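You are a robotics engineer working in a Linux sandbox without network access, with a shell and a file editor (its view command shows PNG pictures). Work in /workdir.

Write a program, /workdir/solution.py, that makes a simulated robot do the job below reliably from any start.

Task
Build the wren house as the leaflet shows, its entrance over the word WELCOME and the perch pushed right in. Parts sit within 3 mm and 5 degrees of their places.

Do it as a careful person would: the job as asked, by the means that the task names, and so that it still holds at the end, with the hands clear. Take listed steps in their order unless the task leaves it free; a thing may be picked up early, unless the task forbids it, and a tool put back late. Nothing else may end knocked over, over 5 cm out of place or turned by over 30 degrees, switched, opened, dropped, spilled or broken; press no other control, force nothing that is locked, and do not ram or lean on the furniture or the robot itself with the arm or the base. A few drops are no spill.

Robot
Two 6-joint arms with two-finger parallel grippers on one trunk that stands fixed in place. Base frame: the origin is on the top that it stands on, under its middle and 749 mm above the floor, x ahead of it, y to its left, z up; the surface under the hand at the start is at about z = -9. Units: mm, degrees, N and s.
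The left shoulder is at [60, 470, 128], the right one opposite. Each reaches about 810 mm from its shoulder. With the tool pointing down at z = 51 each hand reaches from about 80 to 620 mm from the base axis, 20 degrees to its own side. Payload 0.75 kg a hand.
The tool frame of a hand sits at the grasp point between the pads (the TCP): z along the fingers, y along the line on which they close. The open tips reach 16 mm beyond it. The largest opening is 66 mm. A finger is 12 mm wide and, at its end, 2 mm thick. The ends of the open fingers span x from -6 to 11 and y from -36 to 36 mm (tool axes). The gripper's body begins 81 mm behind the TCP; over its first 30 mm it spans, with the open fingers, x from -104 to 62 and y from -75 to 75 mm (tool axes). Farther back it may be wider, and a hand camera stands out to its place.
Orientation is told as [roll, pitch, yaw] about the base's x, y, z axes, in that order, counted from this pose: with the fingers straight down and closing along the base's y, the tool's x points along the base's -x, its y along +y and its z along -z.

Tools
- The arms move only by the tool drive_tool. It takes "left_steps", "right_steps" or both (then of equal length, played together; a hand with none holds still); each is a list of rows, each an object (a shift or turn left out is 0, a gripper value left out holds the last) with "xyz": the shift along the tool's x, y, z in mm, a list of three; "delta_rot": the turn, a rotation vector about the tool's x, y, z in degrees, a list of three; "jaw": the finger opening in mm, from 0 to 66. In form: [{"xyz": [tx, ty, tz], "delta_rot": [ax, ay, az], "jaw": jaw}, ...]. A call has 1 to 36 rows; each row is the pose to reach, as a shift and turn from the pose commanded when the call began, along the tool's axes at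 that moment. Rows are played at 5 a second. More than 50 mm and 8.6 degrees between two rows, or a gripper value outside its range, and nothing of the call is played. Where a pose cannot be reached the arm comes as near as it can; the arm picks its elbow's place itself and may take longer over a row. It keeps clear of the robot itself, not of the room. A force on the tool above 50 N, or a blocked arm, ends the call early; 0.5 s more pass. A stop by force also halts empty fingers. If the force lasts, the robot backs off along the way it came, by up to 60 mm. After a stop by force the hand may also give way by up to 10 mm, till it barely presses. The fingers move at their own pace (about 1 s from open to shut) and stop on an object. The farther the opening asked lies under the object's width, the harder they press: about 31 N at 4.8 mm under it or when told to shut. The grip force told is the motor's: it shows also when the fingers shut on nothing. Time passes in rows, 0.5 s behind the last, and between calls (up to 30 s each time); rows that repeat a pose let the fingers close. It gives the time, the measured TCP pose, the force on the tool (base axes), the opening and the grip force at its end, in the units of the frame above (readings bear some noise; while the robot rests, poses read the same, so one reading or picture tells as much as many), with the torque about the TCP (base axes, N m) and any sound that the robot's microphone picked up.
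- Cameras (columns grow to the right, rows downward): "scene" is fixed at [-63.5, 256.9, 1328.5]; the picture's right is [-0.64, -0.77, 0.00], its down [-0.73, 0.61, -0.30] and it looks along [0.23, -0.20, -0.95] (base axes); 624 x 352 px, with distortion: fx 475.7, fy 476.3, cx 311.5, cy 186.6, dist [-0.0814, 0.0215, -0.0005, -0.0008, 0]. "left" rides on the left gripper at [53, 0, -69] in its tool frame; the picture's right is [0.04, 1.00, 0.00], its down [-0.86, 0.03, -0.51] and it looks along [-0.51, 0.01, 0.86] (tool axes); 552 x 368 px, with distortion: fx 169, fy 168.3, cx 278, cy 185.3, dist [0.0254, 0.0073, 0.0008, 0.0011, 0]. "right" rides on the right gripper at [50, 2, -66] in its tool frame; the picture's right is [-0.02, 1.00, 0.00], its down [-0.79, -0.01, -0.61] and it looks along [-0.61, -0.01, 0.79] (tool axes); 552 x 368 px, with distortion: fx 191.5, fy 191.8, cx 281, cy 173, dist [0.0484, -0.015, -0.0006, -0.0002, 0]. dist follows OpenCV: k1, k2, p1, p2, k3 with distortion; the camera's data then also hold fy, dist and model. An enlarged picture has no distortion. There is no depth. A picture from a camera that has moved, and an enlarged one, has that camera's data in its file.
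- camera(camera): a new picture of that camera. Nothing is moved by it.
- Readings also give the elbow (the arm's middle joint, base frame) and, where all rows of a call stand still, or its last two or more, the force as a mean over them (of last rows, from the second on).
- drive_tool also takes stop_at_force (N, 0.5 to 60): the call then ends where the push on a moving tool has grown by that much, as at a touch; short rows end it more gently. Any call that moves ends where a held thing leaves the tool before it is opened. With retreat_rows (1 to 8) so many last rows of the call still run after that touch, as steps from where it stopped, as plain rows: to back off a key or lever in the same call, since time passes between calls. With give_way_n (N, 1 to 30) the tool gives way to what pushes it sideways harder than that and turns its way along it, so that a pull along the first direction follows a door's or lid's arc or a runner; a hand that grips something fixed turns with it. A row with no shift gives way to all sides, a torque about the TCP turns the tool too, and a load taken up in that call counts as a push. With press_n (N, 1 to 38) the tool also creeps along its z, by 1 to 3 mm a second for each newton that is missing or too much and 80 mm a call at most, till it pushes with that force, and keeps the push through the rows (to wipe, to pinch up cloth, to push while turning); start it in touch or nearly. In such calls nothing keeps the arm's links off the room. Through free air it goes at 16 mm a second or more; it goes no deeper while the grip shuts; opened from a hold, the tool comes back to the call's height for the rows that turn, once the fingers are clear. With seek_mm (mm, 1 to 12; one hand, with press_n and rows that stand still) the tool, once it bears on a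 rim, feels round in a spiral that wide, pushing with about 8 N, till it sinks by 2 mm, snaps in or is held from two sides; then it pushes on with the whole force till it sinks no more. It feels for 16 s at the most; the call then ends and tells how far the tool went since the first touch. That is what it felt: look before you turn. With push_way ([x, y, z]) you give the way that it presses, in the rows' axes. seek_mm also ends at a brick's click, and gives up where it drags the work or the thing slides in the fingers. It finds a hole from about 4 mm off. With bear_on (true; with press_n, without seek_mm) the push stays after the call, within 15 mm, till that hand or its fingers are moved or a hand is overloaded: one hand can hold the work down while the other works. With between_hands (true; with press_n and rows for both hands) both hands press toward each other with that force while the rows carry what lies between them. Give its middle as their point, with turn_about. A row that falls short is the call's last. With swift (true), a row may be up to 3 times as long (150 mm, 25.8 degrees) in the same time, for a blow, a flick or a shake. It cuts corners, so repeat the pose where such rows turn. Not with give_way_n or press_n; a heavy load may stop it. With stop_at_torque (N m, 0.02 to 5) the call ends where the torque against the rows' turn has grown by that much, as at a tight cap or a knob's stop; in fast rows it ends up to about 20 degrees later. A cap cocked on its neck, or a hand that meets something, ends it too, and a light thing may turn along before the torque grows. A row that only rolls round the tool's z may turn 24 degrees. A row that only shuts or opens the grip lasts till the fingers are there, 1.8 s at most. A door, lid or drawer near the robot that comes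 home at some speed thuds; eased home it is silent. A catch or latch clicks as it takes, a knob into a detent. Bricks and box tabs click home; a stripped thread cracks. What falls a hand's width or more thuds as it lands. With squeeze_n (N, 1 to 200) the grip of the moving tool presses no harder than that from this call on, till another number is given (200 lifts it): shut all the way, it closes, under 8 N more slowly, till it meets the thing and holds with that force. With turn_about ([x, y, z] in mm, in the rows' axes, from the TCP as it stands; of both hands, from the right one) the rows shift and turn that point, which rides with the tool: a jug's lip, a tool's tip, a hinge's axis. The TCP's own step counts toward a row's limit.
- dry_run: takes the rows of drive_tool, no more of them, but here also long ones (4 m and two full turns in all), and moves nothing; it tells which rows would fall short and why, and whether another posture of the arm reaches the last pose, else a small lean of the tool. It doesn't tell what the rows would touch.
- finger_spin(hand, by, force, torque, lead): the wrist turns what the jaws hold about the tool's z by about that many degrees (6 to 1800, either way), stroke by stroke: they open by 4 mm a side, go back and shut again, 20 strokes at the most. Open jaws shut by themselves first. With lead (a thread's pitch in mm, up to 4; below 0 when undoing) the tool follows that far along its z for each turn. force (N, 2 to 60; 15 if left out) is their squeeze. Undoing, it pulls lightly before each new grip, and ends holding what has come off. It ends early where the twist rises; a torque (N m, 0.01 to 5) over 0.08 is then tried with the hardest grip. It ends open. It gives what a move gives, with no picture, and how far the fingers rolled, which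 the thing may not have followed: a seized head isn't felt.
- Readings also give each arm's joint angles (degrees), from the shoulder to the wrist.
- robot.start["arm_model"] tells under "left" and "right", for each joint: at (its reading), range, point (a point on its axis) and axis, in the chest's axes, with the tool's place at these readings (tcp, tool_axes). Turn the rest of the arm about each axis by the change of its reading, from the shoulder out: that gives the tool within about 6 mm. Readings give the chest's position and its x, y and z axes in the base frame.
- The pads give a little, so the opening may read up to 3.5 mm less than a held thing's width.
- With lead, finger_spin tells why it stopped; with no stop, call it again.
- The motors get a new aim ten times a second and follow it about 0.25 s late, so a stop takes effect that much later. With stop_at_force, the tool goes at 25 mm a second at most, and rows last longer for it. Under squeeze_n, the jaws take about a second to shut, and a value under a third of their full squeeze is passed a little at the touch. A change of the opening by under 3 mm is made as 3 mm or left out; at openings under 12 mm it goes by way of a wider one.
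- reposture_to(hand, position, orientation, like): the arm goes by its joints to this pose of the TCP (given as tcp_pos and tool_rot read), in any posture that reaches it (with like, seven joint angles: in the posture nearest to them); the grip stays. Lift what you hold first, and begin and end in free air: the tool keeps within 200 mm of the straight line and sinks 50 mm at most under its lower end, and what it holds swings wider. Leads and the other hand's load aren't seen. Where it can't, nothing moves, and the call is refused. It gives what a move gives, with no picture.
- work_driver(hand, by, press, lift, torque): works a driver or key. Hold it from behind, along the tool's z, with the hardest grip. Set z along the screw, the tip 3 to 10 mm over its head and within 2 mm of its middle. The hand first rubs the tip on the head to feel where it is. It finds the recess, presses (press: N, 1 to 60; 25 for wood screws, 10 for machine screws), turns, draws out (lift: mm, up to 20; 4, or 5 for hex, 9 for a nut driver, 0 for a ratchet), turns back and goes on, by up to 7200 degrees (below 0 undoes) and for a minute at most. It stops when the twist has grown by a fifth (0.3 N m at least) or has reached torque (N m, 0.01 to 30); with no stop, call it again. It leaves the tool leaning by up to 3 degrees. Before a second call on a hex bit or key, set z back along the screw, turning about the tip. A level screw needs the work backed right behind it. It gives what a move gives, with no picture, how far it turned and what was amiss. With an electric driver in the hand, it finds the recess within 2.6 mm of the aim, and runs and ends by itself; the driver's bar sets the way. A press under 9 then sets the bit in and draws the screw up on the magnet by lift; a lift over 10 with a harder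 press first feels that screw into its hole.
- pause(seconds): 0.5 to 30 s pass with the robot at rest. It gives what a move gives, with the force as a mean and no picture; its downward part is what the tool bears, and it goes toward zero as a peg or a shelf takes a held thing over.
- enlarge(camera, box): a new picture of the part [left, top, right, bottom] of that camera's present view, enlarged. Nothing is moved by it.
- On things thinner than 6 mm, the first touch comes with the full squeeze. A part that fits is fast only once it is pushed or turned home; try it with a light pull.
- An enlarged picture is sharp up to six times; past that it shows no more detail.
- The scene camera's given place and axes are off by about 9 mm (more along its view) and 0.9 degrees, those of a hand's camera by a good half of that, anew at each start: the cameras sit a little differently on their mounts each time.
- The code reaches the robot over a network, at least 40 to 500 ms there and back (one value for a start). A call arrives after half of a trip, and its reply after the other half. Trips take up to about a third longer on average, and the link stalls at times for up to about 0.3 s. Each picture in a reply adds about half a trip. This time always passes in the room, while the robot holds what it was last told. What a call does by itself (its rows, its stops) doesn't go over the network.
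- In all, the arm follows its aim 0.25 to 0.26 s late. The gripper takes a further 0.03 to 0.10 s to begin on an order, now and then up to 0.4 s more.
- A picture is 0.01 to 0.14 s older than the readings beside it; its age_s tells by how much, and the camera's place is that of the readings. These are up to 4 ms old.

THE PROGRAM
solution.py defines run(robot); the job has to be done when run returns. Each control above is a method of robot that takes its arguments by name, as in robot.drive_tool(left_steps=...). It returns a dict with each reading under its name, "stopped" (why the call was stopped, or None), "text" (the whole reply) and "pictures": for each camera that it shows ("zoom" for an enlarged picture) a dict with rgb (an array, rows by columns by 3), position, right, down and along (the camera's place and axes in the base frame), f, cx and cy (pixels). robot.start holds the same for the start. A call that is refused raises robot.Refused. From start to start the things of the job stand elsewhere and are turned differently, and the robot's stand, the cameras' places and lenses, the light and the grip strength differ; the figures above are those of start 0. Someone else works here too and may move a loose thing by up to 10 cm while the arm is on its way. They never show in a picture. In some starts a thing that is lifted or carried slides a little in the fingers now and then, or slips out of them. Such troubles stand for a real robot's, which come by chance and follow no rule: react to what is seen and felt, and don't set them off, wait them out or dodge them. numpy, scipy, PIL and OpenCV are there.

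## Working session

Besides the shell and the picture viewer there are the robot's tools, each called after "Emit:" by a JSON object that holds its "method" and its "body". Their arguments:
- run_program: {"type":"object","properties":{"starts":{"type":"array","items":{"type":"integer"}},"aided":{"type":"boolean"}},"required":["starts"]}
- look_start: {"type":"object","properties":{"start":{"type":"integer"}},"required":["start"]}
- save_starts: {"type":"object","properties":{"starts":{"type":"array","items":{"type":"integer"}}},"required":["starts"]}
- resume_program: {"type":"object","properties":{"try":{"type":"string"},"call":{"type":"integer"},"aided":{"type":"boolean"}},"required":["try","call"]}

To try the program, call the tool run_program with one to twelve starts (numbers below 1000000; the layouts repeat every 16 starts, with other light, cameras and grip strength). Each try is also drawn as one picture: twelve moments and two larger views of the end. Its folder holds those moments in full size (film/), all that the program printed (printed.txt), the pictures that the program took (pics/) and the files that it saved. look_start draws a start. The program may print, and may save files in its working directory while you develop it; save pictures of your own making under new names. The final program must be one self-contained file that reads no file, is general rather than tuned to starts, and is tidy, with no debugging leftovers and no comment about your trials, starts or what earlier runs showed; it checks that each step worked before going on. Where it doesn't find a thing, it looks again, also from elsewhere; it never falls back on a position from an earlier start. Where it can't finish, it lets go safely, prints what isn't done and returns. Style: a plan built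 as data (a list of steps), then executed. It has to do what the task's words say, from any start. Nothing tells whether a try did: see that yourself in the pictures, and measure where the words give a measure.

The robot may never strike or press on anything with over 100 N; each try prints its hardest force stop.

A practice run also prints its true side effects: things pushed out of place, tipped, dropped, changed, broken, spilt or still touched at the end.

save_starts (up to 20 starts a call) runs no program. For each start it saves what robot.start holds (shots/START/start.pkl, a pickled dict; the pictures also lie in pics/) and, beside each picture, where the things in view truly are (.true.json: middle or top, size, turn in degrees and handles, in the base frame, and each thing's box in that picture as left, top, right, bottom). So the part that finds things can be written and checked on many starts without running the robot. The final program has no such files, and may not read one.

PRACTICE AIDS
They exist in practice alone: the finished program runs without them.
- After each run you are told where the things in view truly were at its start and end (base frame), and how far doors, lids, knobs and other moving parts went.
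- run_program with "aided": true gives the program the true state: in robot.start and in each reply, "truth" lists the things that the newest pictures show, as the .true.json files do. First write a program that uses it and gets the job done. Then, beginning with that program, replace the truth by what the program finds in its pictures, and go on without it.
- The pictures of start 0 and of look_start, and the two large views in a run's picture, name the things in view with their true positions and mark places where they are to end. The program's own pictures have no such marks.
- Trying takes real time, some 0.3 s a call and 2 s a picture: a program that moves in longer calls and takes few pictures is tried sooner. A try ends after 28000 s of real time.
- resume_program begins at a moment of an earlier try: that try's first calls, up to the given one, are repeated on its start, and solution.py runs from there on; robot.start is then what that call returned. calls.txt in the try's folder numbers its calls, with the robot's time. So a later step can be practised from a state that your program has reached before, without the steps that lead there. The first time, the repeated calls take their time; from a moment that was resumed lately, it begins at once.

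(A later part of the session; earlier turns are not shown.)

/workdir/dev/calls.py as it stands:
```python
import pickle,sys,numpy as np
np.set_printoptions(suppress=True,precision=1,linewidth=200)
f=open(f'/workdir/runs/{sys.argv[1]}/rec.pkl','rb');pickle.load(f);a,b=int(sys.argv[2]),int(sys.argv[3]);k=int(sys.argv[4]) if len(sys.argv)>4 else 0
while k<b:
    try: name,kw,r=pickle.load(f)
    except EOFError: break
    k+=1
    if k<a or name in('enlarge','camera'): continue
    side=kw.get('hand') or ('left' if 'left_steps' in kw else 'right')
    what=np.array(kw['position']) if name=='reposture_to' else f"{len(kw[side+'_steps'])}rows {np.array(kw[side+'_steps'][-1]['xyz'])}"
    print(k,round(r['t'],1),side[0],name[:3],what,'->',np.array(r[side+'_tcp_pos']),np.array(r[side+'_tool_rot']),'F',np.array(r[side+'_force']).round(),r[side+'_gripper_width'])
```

View /workdir/pics/a.png

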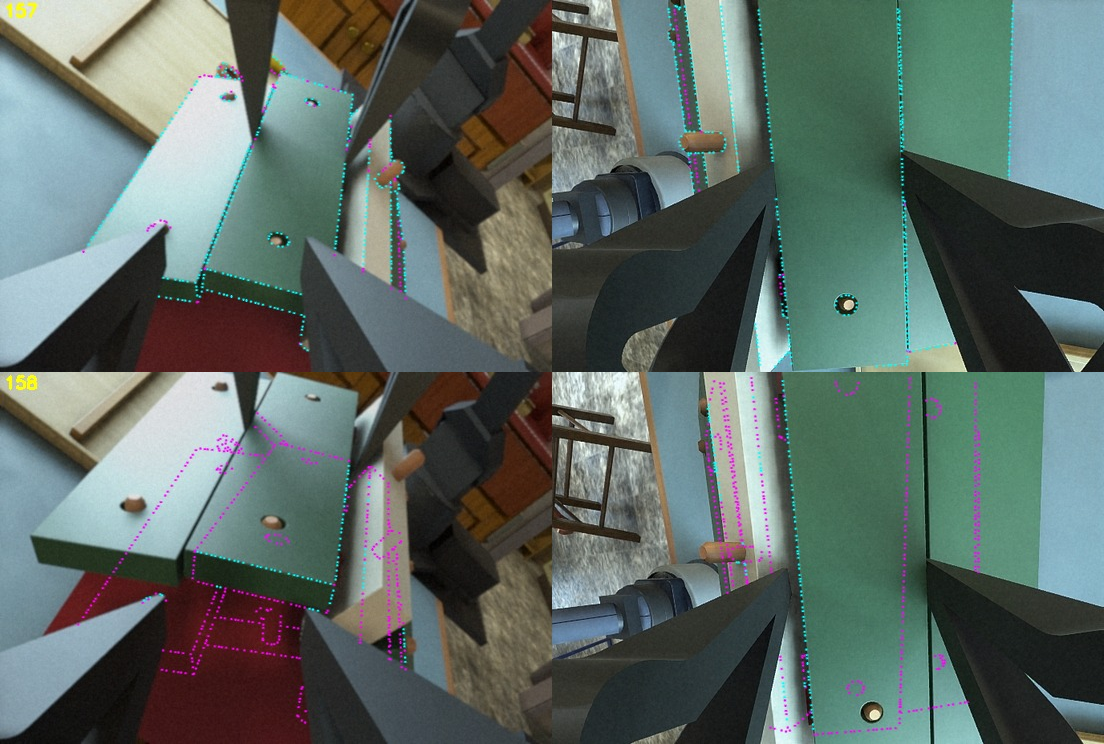

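```bash
cd /workdir/dev && python3 calls.py 042_start173 652 682 | cut -c1-200; cat ../src/g_plan.py
```

```text
652 737.6 r dri 36rows [-336.6  204.5   25.6] -> [ 440.9 -241.1  111.8] [-3.4 -2.8 30.3] F [-5. -3. -1.] 47.4
653 739.4 r dri 6rows [ 12.  -25.4  33.7] -> [ 446.7 -269.4   81.4] [-1.2  0.9  0.2] F [1. 1. 4.] 47.4
654 740.1 r rep [ 447.3 -269.1   83.4] -> [ 446.  -269.5   80. ] [-1.2  0.9  0.2] F [1. 1. 4.] 47.4
655 742.2 r dri 4rows [0. 0. 0.] -> [ 445.  -269.9   79.5] [-1.3  1.2  0.2] F [-5. -2. -2.] 61.3
657 743.5 r dri 3rows [0. 0. 0.] -> [ 445.  -269.9   79.5] [-1.3  1.2  0.2] F [-3. -2. -1.] 61.3
658 745.1 r dri 5rows [-0.7 -3.4 27.1] -> [ 445.8 -272.5   54.5] [-0.7  1.   0.3] F [1. 1. 5.] 61.3
660 746.1 r rep [ 452.  -278.9   73.8] -> [ 446.8 -281.    57.6] [-1.2  2.2 -0.1] F [ 2. -0. -6.] 61.3
661 746.9 r rep [ 448.9 -272.7   56.8] -> [ 448.3 -274.9   54.9] [-0.4  0.9  0. ] F [1. 1. 4.] 61.3
662 747.7 r rep [ 451.  -276.1   73.9] -> [ 446.1 -277.9   58.5] [-1.1  2.3 -0.1] F [-1.  0. -5.] 61.3
663 748.5 r rep [ 447.9 -269.9   56.9] -> [ 447.2 -271.1   55.4] [-0.4  0.9  0.1] F [1. 0. 4.] 61.3
664 749.4 r rep [ 447.8 -270.7   29.5] -> [ 446.2 -271.7   27.3] [-0.5  1.   0.1] F [1. 1. 3.] 61.3
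666 750.8 r dri 3rows [-1.9  0.9 -6.5] -> [ 445.4 -272.    26.9] [-0.5  1.2  0.1] F [-2. -1. -1.] 61.3
667 753.3 r dri 8rows [0. 0. 0.] -> [ 445.3 -271.8   26.9] [-0.5  1.2  0.2] F [ 0.  0. -0.] 40.4
668 755.5 r dri 8rows [ -1.2   0.5 -52.8] -> [ 445.5 -271.9   71.1] [-0.5  1.1  0.2] F [ 2.  1. -7.] 40.4
670 757.4 l dri 5rows [-45.4   3.7 -17.3] -> [210.7 171.1 209.9] [-65.2  -2.3  -8.7] F [-6.  3. -2.] 29.2
671 758.1 l rep [213.  168.6 217. ] -> [211.1 170.6 210.6] [-65.2  -2.3  -8.7] F [-6.  2. -1.] 29.2
673 763.6 r dri 21rows [ 251.2  316.1 -100.7] -> [198.4  46.  167.3] [-27.    1.5  89.1] F [ 3. 23.  2.] 40.4
674 764.4 r rep [197.5  45.4 188.2] -> [197.6  45.6 167.3] [-27.    1.5  89.1] F [ 1. 23.  3.] 40.4
677 768.1 r dri 7rows [-2.3  4.4 22.4] -> [202.9  47.5 161. ] [-26.7   1.5  89.6] F [-2.  1.  3.] 40.4
680 769.6 r rep [197.4  48.  178.3] -> [198.   46.4 166.1] [-26.6   2.   89.5] F [ -2. -13.  -6.] 40.4
681 770.4 r rep [207.2  48.1 164.4] -> [206.3  47.4 159. ] [-26.7   1.4  89.6] F [-1.  2.  4.] 40.4
682 771.2 r rep [197.3  48.4 177.9] -> [197.5  47.1 167.4] [-26.6   1.8  89.6] F [  0. -15.  -4.] 40.4


# ---------------------------------------------------------------- getting about

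TRUNK = Shape(METAL, [np.vstack([ring(radius, z, 8) for z in (-20, top)]) for radius, top in ((60, 100), (35, 650))]).done()
SHOULDER = Shape(METAL, [np.vstack([ring(84, z, 12) for z in (-140, 50)])]).done()
LEAFLET = Shape(WHITE, [[(x, y, z) for x, z in ((0, 0), (125, 270), (200, 0)) for y in (-230, 230)]]).done()
RACK_HEIGHT, TRAY_HEIGHT = 22., 5.5


def least_gap(movers, obstacles, limit):
    gap = limit
    for a, b in product(movers, obstacles):
        if np.linalg.norm(a.middle - b.middle) < a.radius + b.radius + gap:
            gap = min(gap, a.gaps(b.outward(b.shape.skin), limit).min(), b.gaps(a.outward(a.shape.skin), limit).min())
    return gap


class Pilot:
    """Moves one hand about without touching anything, and takes its pictures."""

    MARGIN = 14.

    def __init__(self, world, hand):
        self.world, self.hand, self.arm = world, hand, hand.arm
        self.view = Picture(world.robot.start["pictures"][self.arm.side])

    def load(self):
        return [part for part in self.world.parts if part.bearer is self.hand]

    def solids(self):
        return self.hand.solids(self.arm.q, self.arm.width)

    def obstacles(self, but=(), other_arm=True):
        other = self.world.other(self.hand)
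        solids = [part.solid() for part in self.world.parts if part.bearer is not self.hand and part not in but]
        return solids + self.world.fixtures + (other.solids(other.arm.q, other.arm.width) if other_arm else [])

    def movers(self, q):
        """The hand, the forearm and the load at these joint angles."""
        tool = self.hand.pose(q)
        return self.hand.solids(q, self.arm.width) + [Solid(p.shape, tool @ p.local(), self.world.scale()) for p in self.load()]

    def clearance(self, q, obstacles):
        movers = self.movers(q)
        return min(least_gap(movers, obstacles, self.MARGIN), min(map(Solid.lowest, movers)) - self.world.table - RACK_HEIGHT)

    def length(self, a, b):
        return np.linalg.norm((a - b) * (9, 9, 7, 5, 5, 2.5))

    def route(self, goal):
        """Joint positions through which the hand gets to the goal with room to spare."""
        start, obstacles, random = self.arm.q, self.obstacles(), np.random.default_rng(0)
        ends = [(q, self.clearance(q, obstacles) - 1) for q in (start, goal)]

        def free(q, margin):
            return self.clearance(q, obstacles) >= min([margin] + [gap + margin * self.length(q, end) / 110 for end, gap in ends])

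        def aside(q, offset):
            return np.clip(self.arm.ik(moved(self.arm.fk(q), offset)), self.arm.LOW + 1, self.arm.HIGH - 1)

        paths = [[start, goal]]
        for up, down in product((15, 35, 60, 90, 130, 180), repeat=2):
            paths.append([start, aside(start, (0, 0, up)), aside(goal, (0, 0, down)), goal])
        for _ in range(300):
            a, b = (aside(q, (0, 0, random.uniform(10, 150))) for q in (start, goal))
            via = aside(a + (b - a) * random.uniform(0, 1, 2).repeat((5, 1)), random.normal((0, 0, 30), 70))
            paths.append([start, a, via, b, goal])
        paths.sort(key=lambda p: sum(map(self.length, p, p[1:])) + 40 * len(p))
        for margin, path in product((self.MARGIN, 6, 2), paths):
            stops = np.vstack([np.linspace(a, b, int(self.length(a, b) / 14) + 2) for a, b in zip(path, path[1:])])
            if all(free(q, margin) for q in random.permutation(stops)):
                return path[1:]
        raise Trouble(f"the {self.arm.side} hand finds no free way")

    def joints(self, T):
        q = self.hand.joints_for(T)
        if self.arm.room(q) < -3:
            raise Trouble(f"a place is out of the {self.arm.side} hand's reach")
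        return q

    def headroom(self, T):
        """The lowest place straight over T that has room to spare, or T itself if there is no way up."""
        obstacles, gaps = self.obstacles(), []
        for up in range(0, 181, 10):
            q = self.hand.joints_for(moved(T, UP * up))
            gaps.append(self.clearance(q, obstacles))
            if up and (self.arm.room(q) < 1 or gaps[-1] < min(gaps[0] - 1, 2)):
                break
            if gaps[-1] >= self.MARGIN:
                return moved(T, UP * up)
        return T

    def rise(self, height):
        """Goes straight up, as far as the arm can, till the hand and its load are over a height."""
        ups = np.arange(height - min(map(Solid.lowest, self.movers(self.arm.q))), 0, -15)
        for T in (moved(self.hand.pose(), UP * up) for up in ups):
            q = self.hand.joints_for(T)
            if self.arm.room(q) > 0 and self.clearance(q, self.obstacles()) > 5:
                return self.slide(T, 20)

    def travel(self, T, stride=40.):
        self.slide(self.headroom(self.hand.pose()), 14)
        over = self.headroom(T)
        self.arm.glide(self.route(self.joints(over)), stride)
        self.arm.hop(self.arm.fk(self.arm.aim))
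        if over[2, 3] > T[2, 3]:
            self.slide(T)

    def slide(self, T, stride=10.):
        """Goes to T in a straight line."""
        here = self.hand.pose()
        legs = int(np.ceil((sum(apart(here, T)) - 0.3) / 25))
        if legs:
            self.arm.glide([self.joints(nudge(here, delta(here, T) * (k + 1) / legs)) for k in range(legs)], stride)

    def approach(self, T, point, back, tolerance, side=(1, 0, 0)):
        """Backs off and comes up to T, always the same way, till a point on the tool stops within the tolerance."""
        arm, at = self.arm, pose(point)
        goal, swing = arm.fk(self.joints(T)) @ at, unit(np.cross(UP, T[:3, 3] - arm.shoulder))
        away = 17 * back + swing * np.sign(swing @ (back + 0.2 * np.array(side))) * max(7 - 17 * abs(swing @ back), 0)
        weights = np.kron(np.eye(2), frame_along(back, 0).T) / np.c_[[1, 1, 3, 1.8, 1.8, 0.8]] / tolerance
        for done in range(9):
            miss = delta(arm.fk(arm.q) @ at, goal)
            off, turned = np.linalg.norm((weights @ miss).reshape(2, 3), axis=1) / (1 + 0.08 * done)
            if max(off, turned) < 1:
                break
            aim = nudge(arm.fk(arm.aim) @ at, miss * np.repeat((0.75 if off < 2 else 1, turned > 1), 3)) @ inv(at)
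            arm.hop(moved(aim, away))
            arm.hop(aim)

    def advance(self, T, point, way, tries=2):
        """Shifts the tool, without turning it, till a point on it has come as far along a way as it would at T."""
        arm, goal = self.arm, apply(self.arm.fk(self.joints(T)), point)
        for _ in range(tries):
            miss = goal - apply(arm.fk(arm.q), point)
            if miss @ way > 0.9:
                arm.hop(moved(arm.fk(arm.aim), miss))

    def press(self, T, axes, stir):
        """Goes for T although something may be in the way, then stirs by that many mm across the axes' z."""
        self.slide(T, 5)
        if stir:
            aim, angles = self.arm.fk(self.arm.aim), np.linspace(0, 4 * np.pi, 17)[1:]
            offsets = np.c_[np.cos(angles), np.sin(angles)] * np.minimum(1, 2 * np.sin(angles / 4))[:, None] @ axes[:, :2].T
            self.arm.play([self.arm.ik(moved(aim, (stir + 1.2) * offset)) for offset in offsets])

    def release(self, wider, back):
        """Opens the fingers by so much and draws them straight back."""
        self.arm.grip(self.arm.width + wider)
        self.slide(self.hand.pose() @ shift(z=-back))

    def viewpoint(self, target, direction, distance, roll):
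        """The tool pose at which the camera sees the target along a direction, clear of the fingers."""
        sight = self.hand.lens()[:3, :3] @ unit((0, -0.32, 1))
        R = frame_along(direction, roll) @ frame_along(sight, 0).T
        return pose(target - distance * unit(direction) - R @ self.hand.lens()[:3, 3], R)

    def picture(self, points=None, box=None):
        """A new picture, enlarged to a box or to the points of interest if there are any."""
        side, size = self.arm.side, self.view.size
        if points is not None:
            uv = np.clip(self.view.project(apply(inv(self.hand.camera()), points)), 0, size)
            half = size / 2 * np.clip(((np.ptp(uv, axis=0) + 24) / size).max(), 0.2, 0.75)
            centre = np.clip((uv.min(0) + uv.max(0)) / 2, half, size - half)
            box = np.r_[centre - half, centre + half]
        if box is None:
            data = self.world.robot.camera(camera=side)["pictures"][side]
        else:
            data = self.world.robot.enlarge(camera=side, box=[int(edge) for edge in box])["pictures"]["zoom"]
        picture = Picture(data, self.hand, self.world.other(self.hand))
        self.arm.q = picture.q
        return picture
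```

```bash
cd /workdir && cat src/c_arm.py
```

```text
# ---------------------------------------------------------------- arms

class Trouble(Exception):
    """A step did not go as it should."""


def hand_pose(position, roll_pitch_yaw):
    return pose(position, Rotation.from_euler("xyz", roll_pitch_yaw, degrees=True).as_matrix() @ np.diag([-1., 1., -1.]))


class Arm:
    """One arm as its motors tell it: kinematics, the last readings, and moves that allow for joint friction."""

    LOW = np.array([-170., -95., 24., -165., 14., -170.])
    HIGH = np.array([170., 66., 165., 165., 121., 170.])
    UPPER, FORE, TOOL = np.array([59.55, 0., 300.]), 300., 199.7
    WEIGHTS = [(1, 8.8, (30, 0, 200)), (2, 7.8, (0, 0, 170)), (5, 9.8, (0, 0, 80))]      # link, newtons, where
    SAG = np.array([0., 0.12, 0.112, 0.65, 0.4, 0.])            # degrees that a joint yields for each N m of weight,
    YIELD = np.array([0.85, 0.2, 0.2, 0.7, 0.5, 3.])            # and for each N m of a push
    SLACK = np.array([0.16, 0.25, 0.15, 0.12, 0.12, 0.18])      # a joint sticks till its aim is this far off,
    DRAG = np.array([0., 0.064, 0.075, 0.2, 0.35, 0.])          # and this much farther for each N m

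    def __init__(self, robot, side):
        self.robot, self.side = robot, side
        self.sign = 1 if side == "left" else -1
        self.shoulder = np.array([60., 470. * self.sign, 128.])
        self.read(robot.start)
        self.aim, self.trim = self.q, 0.
        self.told_mount = inv(self.fk(self.q)) @ Picture(robot.start["pictures"][side]).frame

    def links(self, q):
        """The frames behind each of the six joints, and the tool's."""
        frames = [pose(self.shoulder, rot(z=q[0]))]
        for step in (turn(y=q[1]), pose(self.UPPER, rot(y=q[2])), pose((0, 0, self.FORE), rot(z=q[3])),
                     turn(y=q[4]), turn(z=q[5]), shift(z=self.TOOL)):
            frames.append(frames[-1] @ step)
        return frames

    def fk(self, q):
        return self.links(q)[-1]

    def jacobian(self, q, point):
        """Shift of a point on the tool, and the tool's turn, for one degree at each joint."""
        frames = self.links(q)[:6]
        axes = np.array([T[:3, k] for T, k in zip(frames, (2, 1, 1, 2, 1, 2))])
        return np.c_[np.radians(np.cross(axes, point - np.array(frames)[:, :3, 3])), axes].T

    def ik(self, T):
        wrist = T[:3, 3] - self.TOOL * T[:3, 2] - self.shoulder
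        upper, lean = np.linalg.norm(self.UPPER), np.arctan2(self.UPPER[0], self.UPPER[2])
        bend = np.arccos(np.clip((wrist @ wrist - upper ** 2 - self.FORE ** 2) / (2 * upper * self.FORE), -1, 1))
        rise = np.arctan2(np.hypot(*wrist[:2]), wrist[2])
        rise -= np.arctan2(self.FORE * np.sin(bend), upper + self.FORE * np.cos(bend))
        q = np.degrees([np.arctan2(wrist[1], wrist[0]), rise - lean, bend + lean])
        M = (rot(z=q[0]) @ rot(y=q[1] + q[2])).T @ T[:3, :3]
        return np.r_[q, np.degrees([np.arctan2(M[1, 2], M[0, 2]), np.arccos(np.clip(M[2, 2], -1, 1)),
                                    np.arctan2(M[2, 1], -M[2, 0])])]

    def lead(self, q, way=0., push=(0, 0, 0)):
        """The aim at which joints that move this way (-1, 1, or 0 for at rest) stand at q and push with a force."""
        def torques(link, force, where):
            return np.degrees(force @ self.jacobian(q, apply(frames[link], where))[:3]) * (np.arange(6) <= link) / 1000

        frames = self.links(q)
        weight, load = sum(torques(link, (0, 0, newtons), where) for link, newtons, where in self.WEIGHTS), torques(6, push, FINGERTIP)
        return q + self.SAG * weight + self.YIELD * load + way * (self.SLACK + self.DRAG * abs(weight + load))

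    def room(self, q):
        """Degrees left to the nearest joint limit."""
        return min((q - self.LOW).min(), (self.HIGH - q).min())

    def read(self, reply):
        self.q = self.ik(hand_pose(reply[self.side + "_tcp_pos"], reply[self.side + "_tool_rot"]))
        self.width, self.posture = reply[self.side + "_gripper_width"], list(reply[self.side + "_joint angles"])
        if reply.get("stopped") or "out of reach" in reply.get("text", ""):
            self.aim = self.lead(self.q)
            raise Trouble(f"the {self.side} arm " + (reply["stopped"] or "fell short"))

    def play(self, aims, jaw=None):
        """Plays joint aims, one a row."""
        for first in range(0, len(aims), 36):
            back, batch = inv(self.fk(self.aim)), aims[first:first + 36]
            rows = [dict(xyz=T[:3, 3].tolist(), delta_rot=rotvec(T).tolist()) for T in (back @ self.fk(q) for q in batch)]
            if jaw is not None:
                rows[0]["jaw"] = float(np.clip(jaw, 0, 66))
            reply = self.robot.drive_tool(**{self.side + "_steps": rows})
            self.aim = batch[-1]
            self.read(reply)

    def hop(self, T):
        """Aims at a pose nearby outright, which lands more exactly than rows do."""
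        if self.room(self.ik(T)) < -5:
            raise Trouble(f"a place is out of the {self.side} hand's reach")
        angles = Rotation.from_matrix(T[:3, :3] @ np.diag([-1., 1., -1.])).as_euler("xyz", degrees=True)
        try:
            reply = self.robot.reposture_to(hand=self.side, position=T[:3, 3].tolist(), orientation=angles.tolist(), like=self.posture)
        except self.robot.Refused:
            self.play(self.ramp([self.aim, self.ik(T)], 5))
        else:
            self.aim = self.ik(T)
            self.read(reply)

    def ramp(self, stops, stride):
        """Joint aims through the stops that begin and end gently, with at most stride mm between two."""
        fine = np.vstack([np.linspace(a, b, 12, endpoint=False) for a, b in zip(stops, stops[1:])] + [stops[-1]])
        frames = [self.fk(q) for q in fine]
        steps = np.array([apart(A, B) for A, B in zip(frames, frames[1:])]) / (stride, min(7.5, stride / 3))
        way = np.r_[0, np.cumsum(steps.max(1) + 1e-9)]
        n = int(way[-1]) + 3
        paces = np.minimum(np.minimum((np.arange(n) + 1) / 2, (n - np.arange(n)) / 3.5), 1)
        return list(np.transpose([np.interp(np.cumsum(paces) / paces.sum() * way[-1], way, joint) for joint in fine.T]))

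    def glide(self, path, stride):
        """Goes through joint positions, aiming past each by what the friction holds back."""
        stops = [self.aim]
        for before, q in zip([self.q] + list(path), path):
            stops += [self.lead(end, np.clip((q - before) / 0.1, -1, 1)) for end in (before, q)]
        self.play(self.ramp(stops, stride))

    def lean(self, q, force, way=0.):
        """Stands at q and pushes from there with a force; each call makes up for more of what the joints are off by."""
        self.trim = self.trim + 0.35 * (q - self.q)
        self.play(self.ramp([self.aim, self.lead(q, way, force) + self.trim + 0.4 * (q - self.q)], 5))

    def relax(self, share=1.):
        """Lets up on what the arm presses, by this share."""
        self.play(self.ramp([self.aim, self.aim + share * (self.lead(self.q) - self.aim)], 12))

    def grip(self, jaw):
        self.play([self.aim] * (3 + int(abs(jaw - self.width) / 12)), jaw)
```

```bash
cd /workdir/dev && python3 calls.py 042_start173 700 730 | cut -c1-200; sed -n 1,200p ../src/b_parts.py
```

```text
700 794.5 r dri 5rows [-9.   0.2 25.8] -> [ 408.8 -200.    53.2] [   1.5   20.  -179.6] F [1. 1. 4.] 61.3
702 795.5 r rep [ 416.2 -204.5   73.5] -> [ 411.6 -207.    57. ] [   2.7   18.8 -179.3] F [ 1.  2. -7.] 61.3
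703 796.3 r rep [ 411.9 -199.    56.5] -> [ 411.3 -200.8   54.6] [  1.3  19.9 180. ] F [0. 1. 5.] 61.3
704 797.1 r rep [ 415.1 -203.4   73.3] -> [ 410.3 -206.4   56.9] [   2.5   18.7 -179.4] F [ 1.  2. -7.] 61.3
705 797.9 r rep [ 410.9 -197.8   56.3] -> [ 410.1 -199.    54.9] [  1.3  19.9 179.9] F [0. 0. 4.] 61.3
706 798.7 r rep [ 410.6 -198.1   28.8] -> [ 409.6 -199.8   28.8] [  1.3  20.  179.8] F [-2. -1. 12.] 61.6
707 799.5 r rep [ 410.9 -197.5   27.4] -> [ 409.9 -199.6   28.9] [  1.3  20.1 179.9] F [-3. -1. 12.] 61.8
708 800.3 r rep [ 410.8 -197.2   25.9] -> [ 410.1 -199.3   28.6] [  1.3  20.3 179.9] F [-5. -3. 15.] 61.9
710 801.6 r dri 3rows [ 6.1 -0.1 -9.8] -> [ 410.3 -199.4   28.7] [  1.3  20.4 179.8] F [ 1.  0. -1.] 61.3
711 804.2 r dri 8rows [0. 0. 0.] -> [ 411.5 -200.2   29. ] [  1.2  20.5 179.7] F [2. 2. 1.] 40.4
712 806.3 r dri 8rows [ 21.6  -0.8 -48.8] -> [ 411.8 -199.    73.2] [  1.1  20.4 179.5] F [ 2.  1. -8.] 40.4
714 811.2 l dri 20rows [-87.   48.5  -8.9] -> [302.5 183.4 174.1] [ 65.4  54.5 160. ] F [-5.  2.  2.] 29.2
715 812.0 l rep [304.9 182.9 180.3] -> [302.6 183.4 174.1] [ 65.4  54.5 160. ] F [-4.  0.  0.] 29.2
717 820.5 r dri 36rows [   4.7 -143.7 -112. ] -> [379.7 -54.  188.8] [  4.7  16.7 -48.9] F [-11. -11.  -6.] 40.4
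718 822.9 r dri 9rows [102.1 -10.1  37.1] -> [304.3  24.7 172.4] [-26.6  16.1 -99.8] F [12. 16.  4.] 40.4
719 823.7 r rep [303.   24.9 190.9] -> [304.3  24.7 172.1] [-26.6  16.1 -99.8] F [13. 16.  4.] 40.4
722 826.0 r dri 5rows [-3.2 -1.6 11.3] -> [298.   26.5 159.2] [ -28.4   19.4 -100.7] F [14. 19.  1.] 40.4
725 827.6 r rep [301.5  25.8 191.8] -> [300.9  26.  171. ] [ -28.3   19.8 -100.6] F [-2. -1. -5.] 40.4
726 828.5 r rep [291.8  25.8 177.9] -> [293.8  25.5 156. ] [ -28.4   19.4 -100.9] F [13. 17.  2.] 40.4
727 829.3 r rep [301.1  26.2 191.6] -> [300.5  25.5 179.6] [ -27.8   20.7 -100.5] F [ -9. -11.  -6.] 40.4
728 830.2 r rep [291.3  26.2 177.7] -> [292.9  25.6 155. ] [ -28.4   19.4 -100.9] F [14. 18.  2.] 40.4


# ---------------------------------------------------------------- the kit, at its nominal size

WOOD, RED, WHITE, GREEN, YELLOW, TABLE, DOWEL, METAL = range(8)
FLOOR_THICKNESS, FLOOR_PEG_HEIGHT, PEG_HEIGHT, PEG_RADIUS = 18., 14., 12., 3.
MIDDLE, HALF_SPAN = 15., 56.6           # the gables stand this far either side of the house's middle
APEX, PITCH = 128., 35.
UPPER_PEG, LOWER_PEG = 31.75, 72.55     # along the slope, from the apex
PERCH_HEIGHT, TENON = 40., 15.
FLOOR_PEGS = [(x, MIDDLE + y) for x in (-30., 30.) for y in (-HALF_SPAN, HALF_SPAN)]


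def on_slope(side, distance):
    return shift(z=APEX) @ turn(y=side * PITCH) @ shift(x=side * distance)


def add_peg(shape, T, height=PEG_HEIGHT):
    shape.add_lathe(T, [(PEG_RADIUS, 0), (PEG_RADIUS, height - 1.5), (PEG_RADIUS - 1.2, height)], DOWEL, True, 24)


def floor_shape():
    """Origin in the middle of the top; WELCOME is on the -y edge, the one farther from the pegs."""
    shape = Shape(WOOD, [box(-80, 80, -90, 90, -FLOOR_THICKNESS, 0)], 2.)
    for x, y in FLOOR_PEGS:
        add_peg(shape, shift(x, y), FLOOR_PEG_HEIGHT)
    return shape.done()


def gable_shape(entrance):
    """Origin in the middle of the foot; the grooves are on the +y face."""
    def strip(x0, x1, back):
        return [(x, y, z) for x in (x0, x1) for y in (-8, back) for z in (0, APEX - abs(x) * np.tan(np.radians(PITCH)))]

    pieces = [box(-7.35, 7.35, -8, 8, 0, 112)]
    for k in (-1, 1):
        pieces += [strip(k * 7.35, k * 48.6, 8), strip(k * 48.6, k * 59.4, 3.1), strip(k * 59.4, k * 66, 8)]
    shape = Shape(RED, pieces)
    for k in (-1, 1):
        for distance in (UPPER_PEG, LOWER_PEG):
            add_peg(shape, on_slope(k, distance))
        if entrance:
            for z, radius in [(78, 14), (PERCH_HEIGHT, 4)] + [(78, 21)] * (k > 0):
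                shape.add_circle(shift(z=z) @ turn(x=90 * k), radius, 8, (0, 1), (0, 1), RED)
    return shape.done()


def slat_shape():
    shape = Shape(GREEN, [box(-20, 20, -80, 80, 0, 9)])
    for y in (-HALF_SPAN, HALF_SPAN):
        shape.add_circle(shift(y=y), 3.6, 9, (0, 1), (0, 1), GREEN)
    return shape.done()


def beam_shape():
    cuts = [-80, -65.4, -47.6, 47.6, 65.4, 80]
    shape = Shape(WHITE, [box(cuts[k], cuts[k + 1], -7, 7, 5 * (k % 2), 30) for k in range(5)])
    add_peg(shape, shift(z=30))
    return shape.done()


def pot_shape():
    shape = Shape(RED)
    shape.add_lathe(pose(), [(12, 0), (9.65, 31), (12, 31), (12, 36)], RED)
    shape.add_circle(pose(), 7, 36, (0, 1), (0, 1), RED)
    return shape.done()


def perch_shape():
    """Origin at the shoulder; the thin end points along +z."""
    shape = Shape(YELLOW)
    shape.add_lathe(pose(), [(5, -42), (6, -41), (6, 0), (4, 0), (4, TENON - 1.5), (3, TENON)], YELLOW)
    return shape.done()


SHAPES = {"floor": floor_shape(), "entrance gable": gable_shape(True), "plain gable": gable_shape(False),
          "board": Shape(WHITE, [box(-52.5, 52.5, -5, 5, 0, 40)], 1.).done(), "slat": slat_shape(),
          "beam": beam_shape(), "pot": pot_shape(), "perch": perch_shape()}
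GABLES, ROUND = ("plain gable", "entrance gable"), ("pot", "perch")
WALLS, RAIL_HEIGHT = (*GABLES, "board"), 13.

# The gripper in its tool frame. Finger sections are (z, from x, to x, from y, to y), y counted from the pad.
FINGERTIP = np.array([2.7, 0., 16.3])
FINGER_SECTIONS = [(16.3, -2., 7.7, 0.2, 1.5), (-32., -14.7, 19.4, 3.6, 20.6), (-60., -22., 26., 4., 24.)]


def finger_shape(side):
    sections = [box(x0, x1, side * y0, side * y1, z, z)[::2] for z, x0, x1, y0, y1 in FINGER_SECTIONS]
    return Shape(METAL, [np.vstack(pair) for pair in zip(sections, sections[1:])]).done()


FINGERS = {side: finger_shape(side) for side in (-1, 1)}
PALM = Shape(METAL, [box(-17, 20, -60, 60, -81, -60), box(-33, 27, -75, 75, -108, -81), box(36, 68, -20, 20, -94, -63),
                     box(-115, -33, -22, 22, -150, -102), box(-35, 35, -35, 35, -225, -108)]).done()
FOREARM = Shape(METAL, [box(-32, 32, -36, 36, -30, 320)]).done()
```

```bash
cd /workdir/dev && python3 calls.py 042_start173 730 790 | cut -c1-200; grep -n "" ../runs/042_start173/printed.txt | tail -8 | cut -c1-200; sed -n '/STEP 12/,/TROUBLE/p' ../runs/042_start173/log.txt | cut -c1-220
```

```text
731 831.9 r rep [301.1  26.8 192.1] -> [300.5  25.5 181.9] [ -27.7   20.9 -100.5] F [-11. -12.  -5.] 40.4
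732 832.8 r rep [291.4  26.7 178.2] -> [293.6  26.1 158.5] [ -28.3   19.6 -100.8] F [12. 16.  2.] 40.4
733 833.6 r rep [300.9  26.8 189.7] -> [299.8  25.8 179.5] [ -27.8   20.8 -100.5] F [-10. -12.  -4.] 40.4
734 834.5 r rep [291.1  26.8 175.7] -> [293.3  26.2 155.8] [ -28.3   19.6 -100.8] F [12. 16.  1.] 40.4
737 836.1 r rep [300.8  27.3 190.4] -> [299.9  26.3 180.8] [ -27.8   20.9 -100.5] F [-11. -13.  -5.] 40.4
738 837.0 r rep [291.   27.3 176.5] -> [292.8  26.9 157.6] [ -28.3   19.7 -100.8] F [10. 14.  4.] 40.4
739 837.9 r rep [301.2  26.9 187.9] -> [300.7  26.  179.3] [ -27.7   20.9 -100.5] F [-11. -13.  -4.] 40.4
740 838.7 r rep [291.5  26.9 174. ] -> [293.2  26.1 152.8] [ -28.3   19.5 -100.8] F [13. 16.  0.] 40.4
741 839.6 r rep [301.3  27.4 190.3] -> [300.1  26.7 180.9] [ -27.7   20.9 -100.5] F [-10. -12.  -4.] 40.4
742 840.5 r rep [291.5  27.4 176.3] -> [293.2  26.6 156.4] [ -28.3   19.6 -100.9] F [12. 17.  1.] 40.4
743 841.3 r rep [301.3  27.4 189.3] -> [300.7  26.3 180. ] [ -27.7   20.9 -100.5] F [-11. -13.  -4.] 40.4
744 842.2 r rep [291.6  27.4 175.4] -> [293.2  26.1 154.7] [ -28.3   19.6 -100.8] F [13. 17.  1.] 40.4
747 843.8 r rep [301.2  27.5 190.3] -> [300.   27.  181.1] [ -27.7   21.  -100.5] F [-11. -14.  -4.] 40.4
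748 844.7 r rep [291.5  27.4 176.3] -> [293.3  27.1 156.7] [ -28.3   19.6 -100.9] F [13. 16.  2.] 40.4
749 845.5 r rep [301.1  27.  189.2] -> [300.3  26.  177.3] [ -27.9   20.7 -100.5] F [ -9. -11.  -5.] 40.4
750 846.4 r rep [291.4  26.9 175.3] -> [293.2  26.3 154.6] [ -28.4   19.5 -100.9] F [12. 16.  2.] 40.4
753 847.9 r rep [285.9  27.  169.9] -> [291.5  24.7 151.8] [ -28.3   19.8 -101.5] F [13. 15.  2.] 40.4
754 848.7 r rep [282.   28.5 166. ] -> [285.9  26.6 146. ] [ -28.3   19.7 -101. ] F [12. 16.  0.] 40.4
757 850.6 r dri 3rows [-2.2  6.3  4.1] -> [285.4  27.  144.9] [ -28.3   19.7 -101. ] F [3. 4. 0.] 40.4
758 852.4 r dri 3rows [0. 0. 0.] -> [284.2  27.8 146.2] [ -28.6   19.7 -101.1] F [4. 4. 4.] 46.0
759 854.3 r dri 7rows [ 15.3   8.9 -32.2] -> [307.1  28.6 174.3] [ -28.5   19.2 -100.8] F [-14. -17.  -8.] 45.9
762 858.7 l dri 9rows [ 99.2  65.9 -27.7] -> [304.6 182.8 290.8] [ 65.   54.7 159.7] F [ 1. -2. -6.] 29.2
763 860.2 r dri 5rows [ 14.5 -20.3 -31.6] -> [308.1  29.1 213.3] [ -28.4   18.8 -101. ] F [-14. -18. -10.] 46.8
764 866.2 r dri 26rows [-490.6  -21.3 -203. ] -> [ 285.2 -499.4  228.9] [ 1.7  1.  69.7] F [9. 0. 1.] 47.1
765 867.0 r rep [ 284.7 -500.7  234.3] -> [ 284.9 -500.7  229. ] [ 1.7  1.  69.5] F [8. 0. 0.] 47.1
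766 871.1 l dri 17rows [-87.3  55.1 151.5] -> [213.   46.3 215.6] [-15.6   1.6  35.4] F [-4. 11. -5.] 29.2
767 871.9 l rep [213.1  44.6 222.8] -> [213.2  46.3 215.7] [-15.6   1.6  35.4] F [-3. 11. -5.] 29.2
770 875.0 l dri 11rows [-10.  -62.1  16.1] -> [256.1  -2.5 217.5] [-8.3 -1.8 97.5] F [-6. 18. -8.] 29.2
771 875.7 l rep [258.1  -2.  225. ] -> [256.1  -2.5 217.6] [-8.3 -1.9 97.6] F [-6. 18. -8.] 29.2
774 878.6 l dri 10rows [-48.1 -82.9  22.5] -> [338.   57.6 198.1] [14.2 26.4 65.2] F [ 15. -15.   4.] 29.2
775 879.4 l rep [336.   57.7 216.1] -> [337.8  57.6 198.6] [14.2 26.4 65.2] F [ 15. -14.   4.] 29.2
778 883.1 l dri 14rows [ 6.9 69.2  8.3] -> [273.2  84.9 211.6] [-21.2  11.2 -26.6] F [ 10. -11.   4.] 29.2
779 883.8 l rep [272.1  85.  225. ] -> [273.2  84.9 211.5] [-21.2  11.2 -26.7] F [ 10. -11.   4.] 29.2
782 915.1 r dri 3rows [-2.4 -2.4 -4.9] -> [ 285.7 -499.5  229.8] [ 1.6  0.6 69.5] F [ 1.  0. -9.] 46.9
783 915.9 r rep [ 287.9 -499.3  239.2] -> [ 285.7 -499.4  229.8] [ 1.6  0.7 69.5] F [ 4. -1. -6.] 46.9
784 917.8 l dri 6rows [100.6 106.6 -35. ] -> [234.5 229.8 228.3] [ -1.9   1.5 -22.8] F [ 6. -8.  3.] 29.2
785 918.6 l rep [234.  230.6 233.5] -> [234.6 230.1 228.1] [ -1.8   1.5 -22.8] F [ 3. -4.  2.] 29.2
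788 921.8 l dri 12rows [-119.3  103.3   -5.1] -> [383.1 280.9 227. ] [ -4.5   0.8 -92. ] F [-8.  4. -5.] 29.2
789 922.6 l rep [384.2 279.4 233.6] -> [383.1 280.9 227.2] [ -4.5   0.8 -92. ] F [-7.  4. -6.] 29.2
1:FAILED step 12 the floor is lost
694|781s STEP 12 second upper roof slat real 1212 cpu 134
694|781s grasp right 10.0 jaw 62 tip [ 0.  12.5  0.3] z [ 0.  -0.3 -0.9] q [ 52.  43.  50.  39.  93. 149.]
698|792s see 146 slat=0.95 @[433.3 -196.5 11.2 90.3]
701|794s see 147 slat=0.97 @[433.6 -196.6 11.2 90.2]
709|800s see 148 slat=0.95 @[434. -196.5 11.2 90. ]
711|804s grip 40.4
713|806s see 149 slat=0.96 lips [120.1 -188. -5.7] [216.1 -304.5 62.3] ang [27.9 -27.2 -86.2] d[0.8 -0.5 0.1 1.1 0.3 -0.9]
716|812s see 150 floor=0.74 @[253.1 32.4 14.6 -0. ]
721|824s see 151 floor=0.73 slat=0.92 @[253.2 32.6 14.5 0.1] lips [-1.2 -3. 38.4] [2.4 -3.3 31.1] ang [-3.7 -9.8 -1.4] d[-0.3 -0.4 1.3 -0.1 -3.6 -0.2]
724|826s see 152 floor=0.71 slat=0.90 @[253. 32.5 14.5 0. ] lips [2.3 -0. 22.2] [2.3 -0. 21.5] ang [-0.4 -8.7 0. ] d[-0.1 -0.4 1.1 -0. -3.4 -0.1]
730|830s see 153 floor=0.71 slat=0.87 @[253. 32.5 14.5 0. ] lips [0.1 -0.7 16.3] [0.5 -0.7 15.6] ang [-0.3 -8.7 -0.2] d[-0.2 -0.3 1.3 0. -3.6 0. ]
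736|834s see 154 floor=0.74 slat=0.80 @[253. 32.5 14.4 0. ] lips [0.7 -0.7 16. ] [0.8 -0.7 15.7] ang [-0.1 -8.8 -0.1] d[-0.1 -0.4 0.6 0. -3.5 -0.1]
746|842s see 155 floor=0.75 slat=0.85 @[252.9 32.5 14.4 0. ] lips [0.8 -0.1 15.9] [1. -0.1 15.4] ang [-0.2 -8.7 -0.1] d[-0. -0.4 0.9 0.1 -3.5 0. ]
752|846s see 156 floor=0.75 slat=0.85 @[252.8 32.5 14.3 0. ] lips [1.1 -0.2 15.5] [1.6 -0.2 15. ] ang [-0.2 -8.5 -0.2] d[0. -0.4 0.8 0.1 -3.5 0.1]
756|849s see 157 floor=0.75 slat=0.93 @[252.5 32.4 14.3 0. ] lips [0. 0.5 4.5] [0.3 0.5 4.7] ang [0.1 -8.7 -0.2] d[0.1 -0.3 0.9 0.1 -3.4 0. ]
761|854s see 158 WWfloor=0.19 slat=0.42 @[252.8 34.1 14.6 0.2] lips [0.2 -2.4 8.8] [1.4 -4.1 29.2] ang [9.9 -6.3 -1.1] d[1.1 -3. 17.4 9.9 -6.2 -1.1]
761|854s TROUBLE the house doesn't show where it should
```

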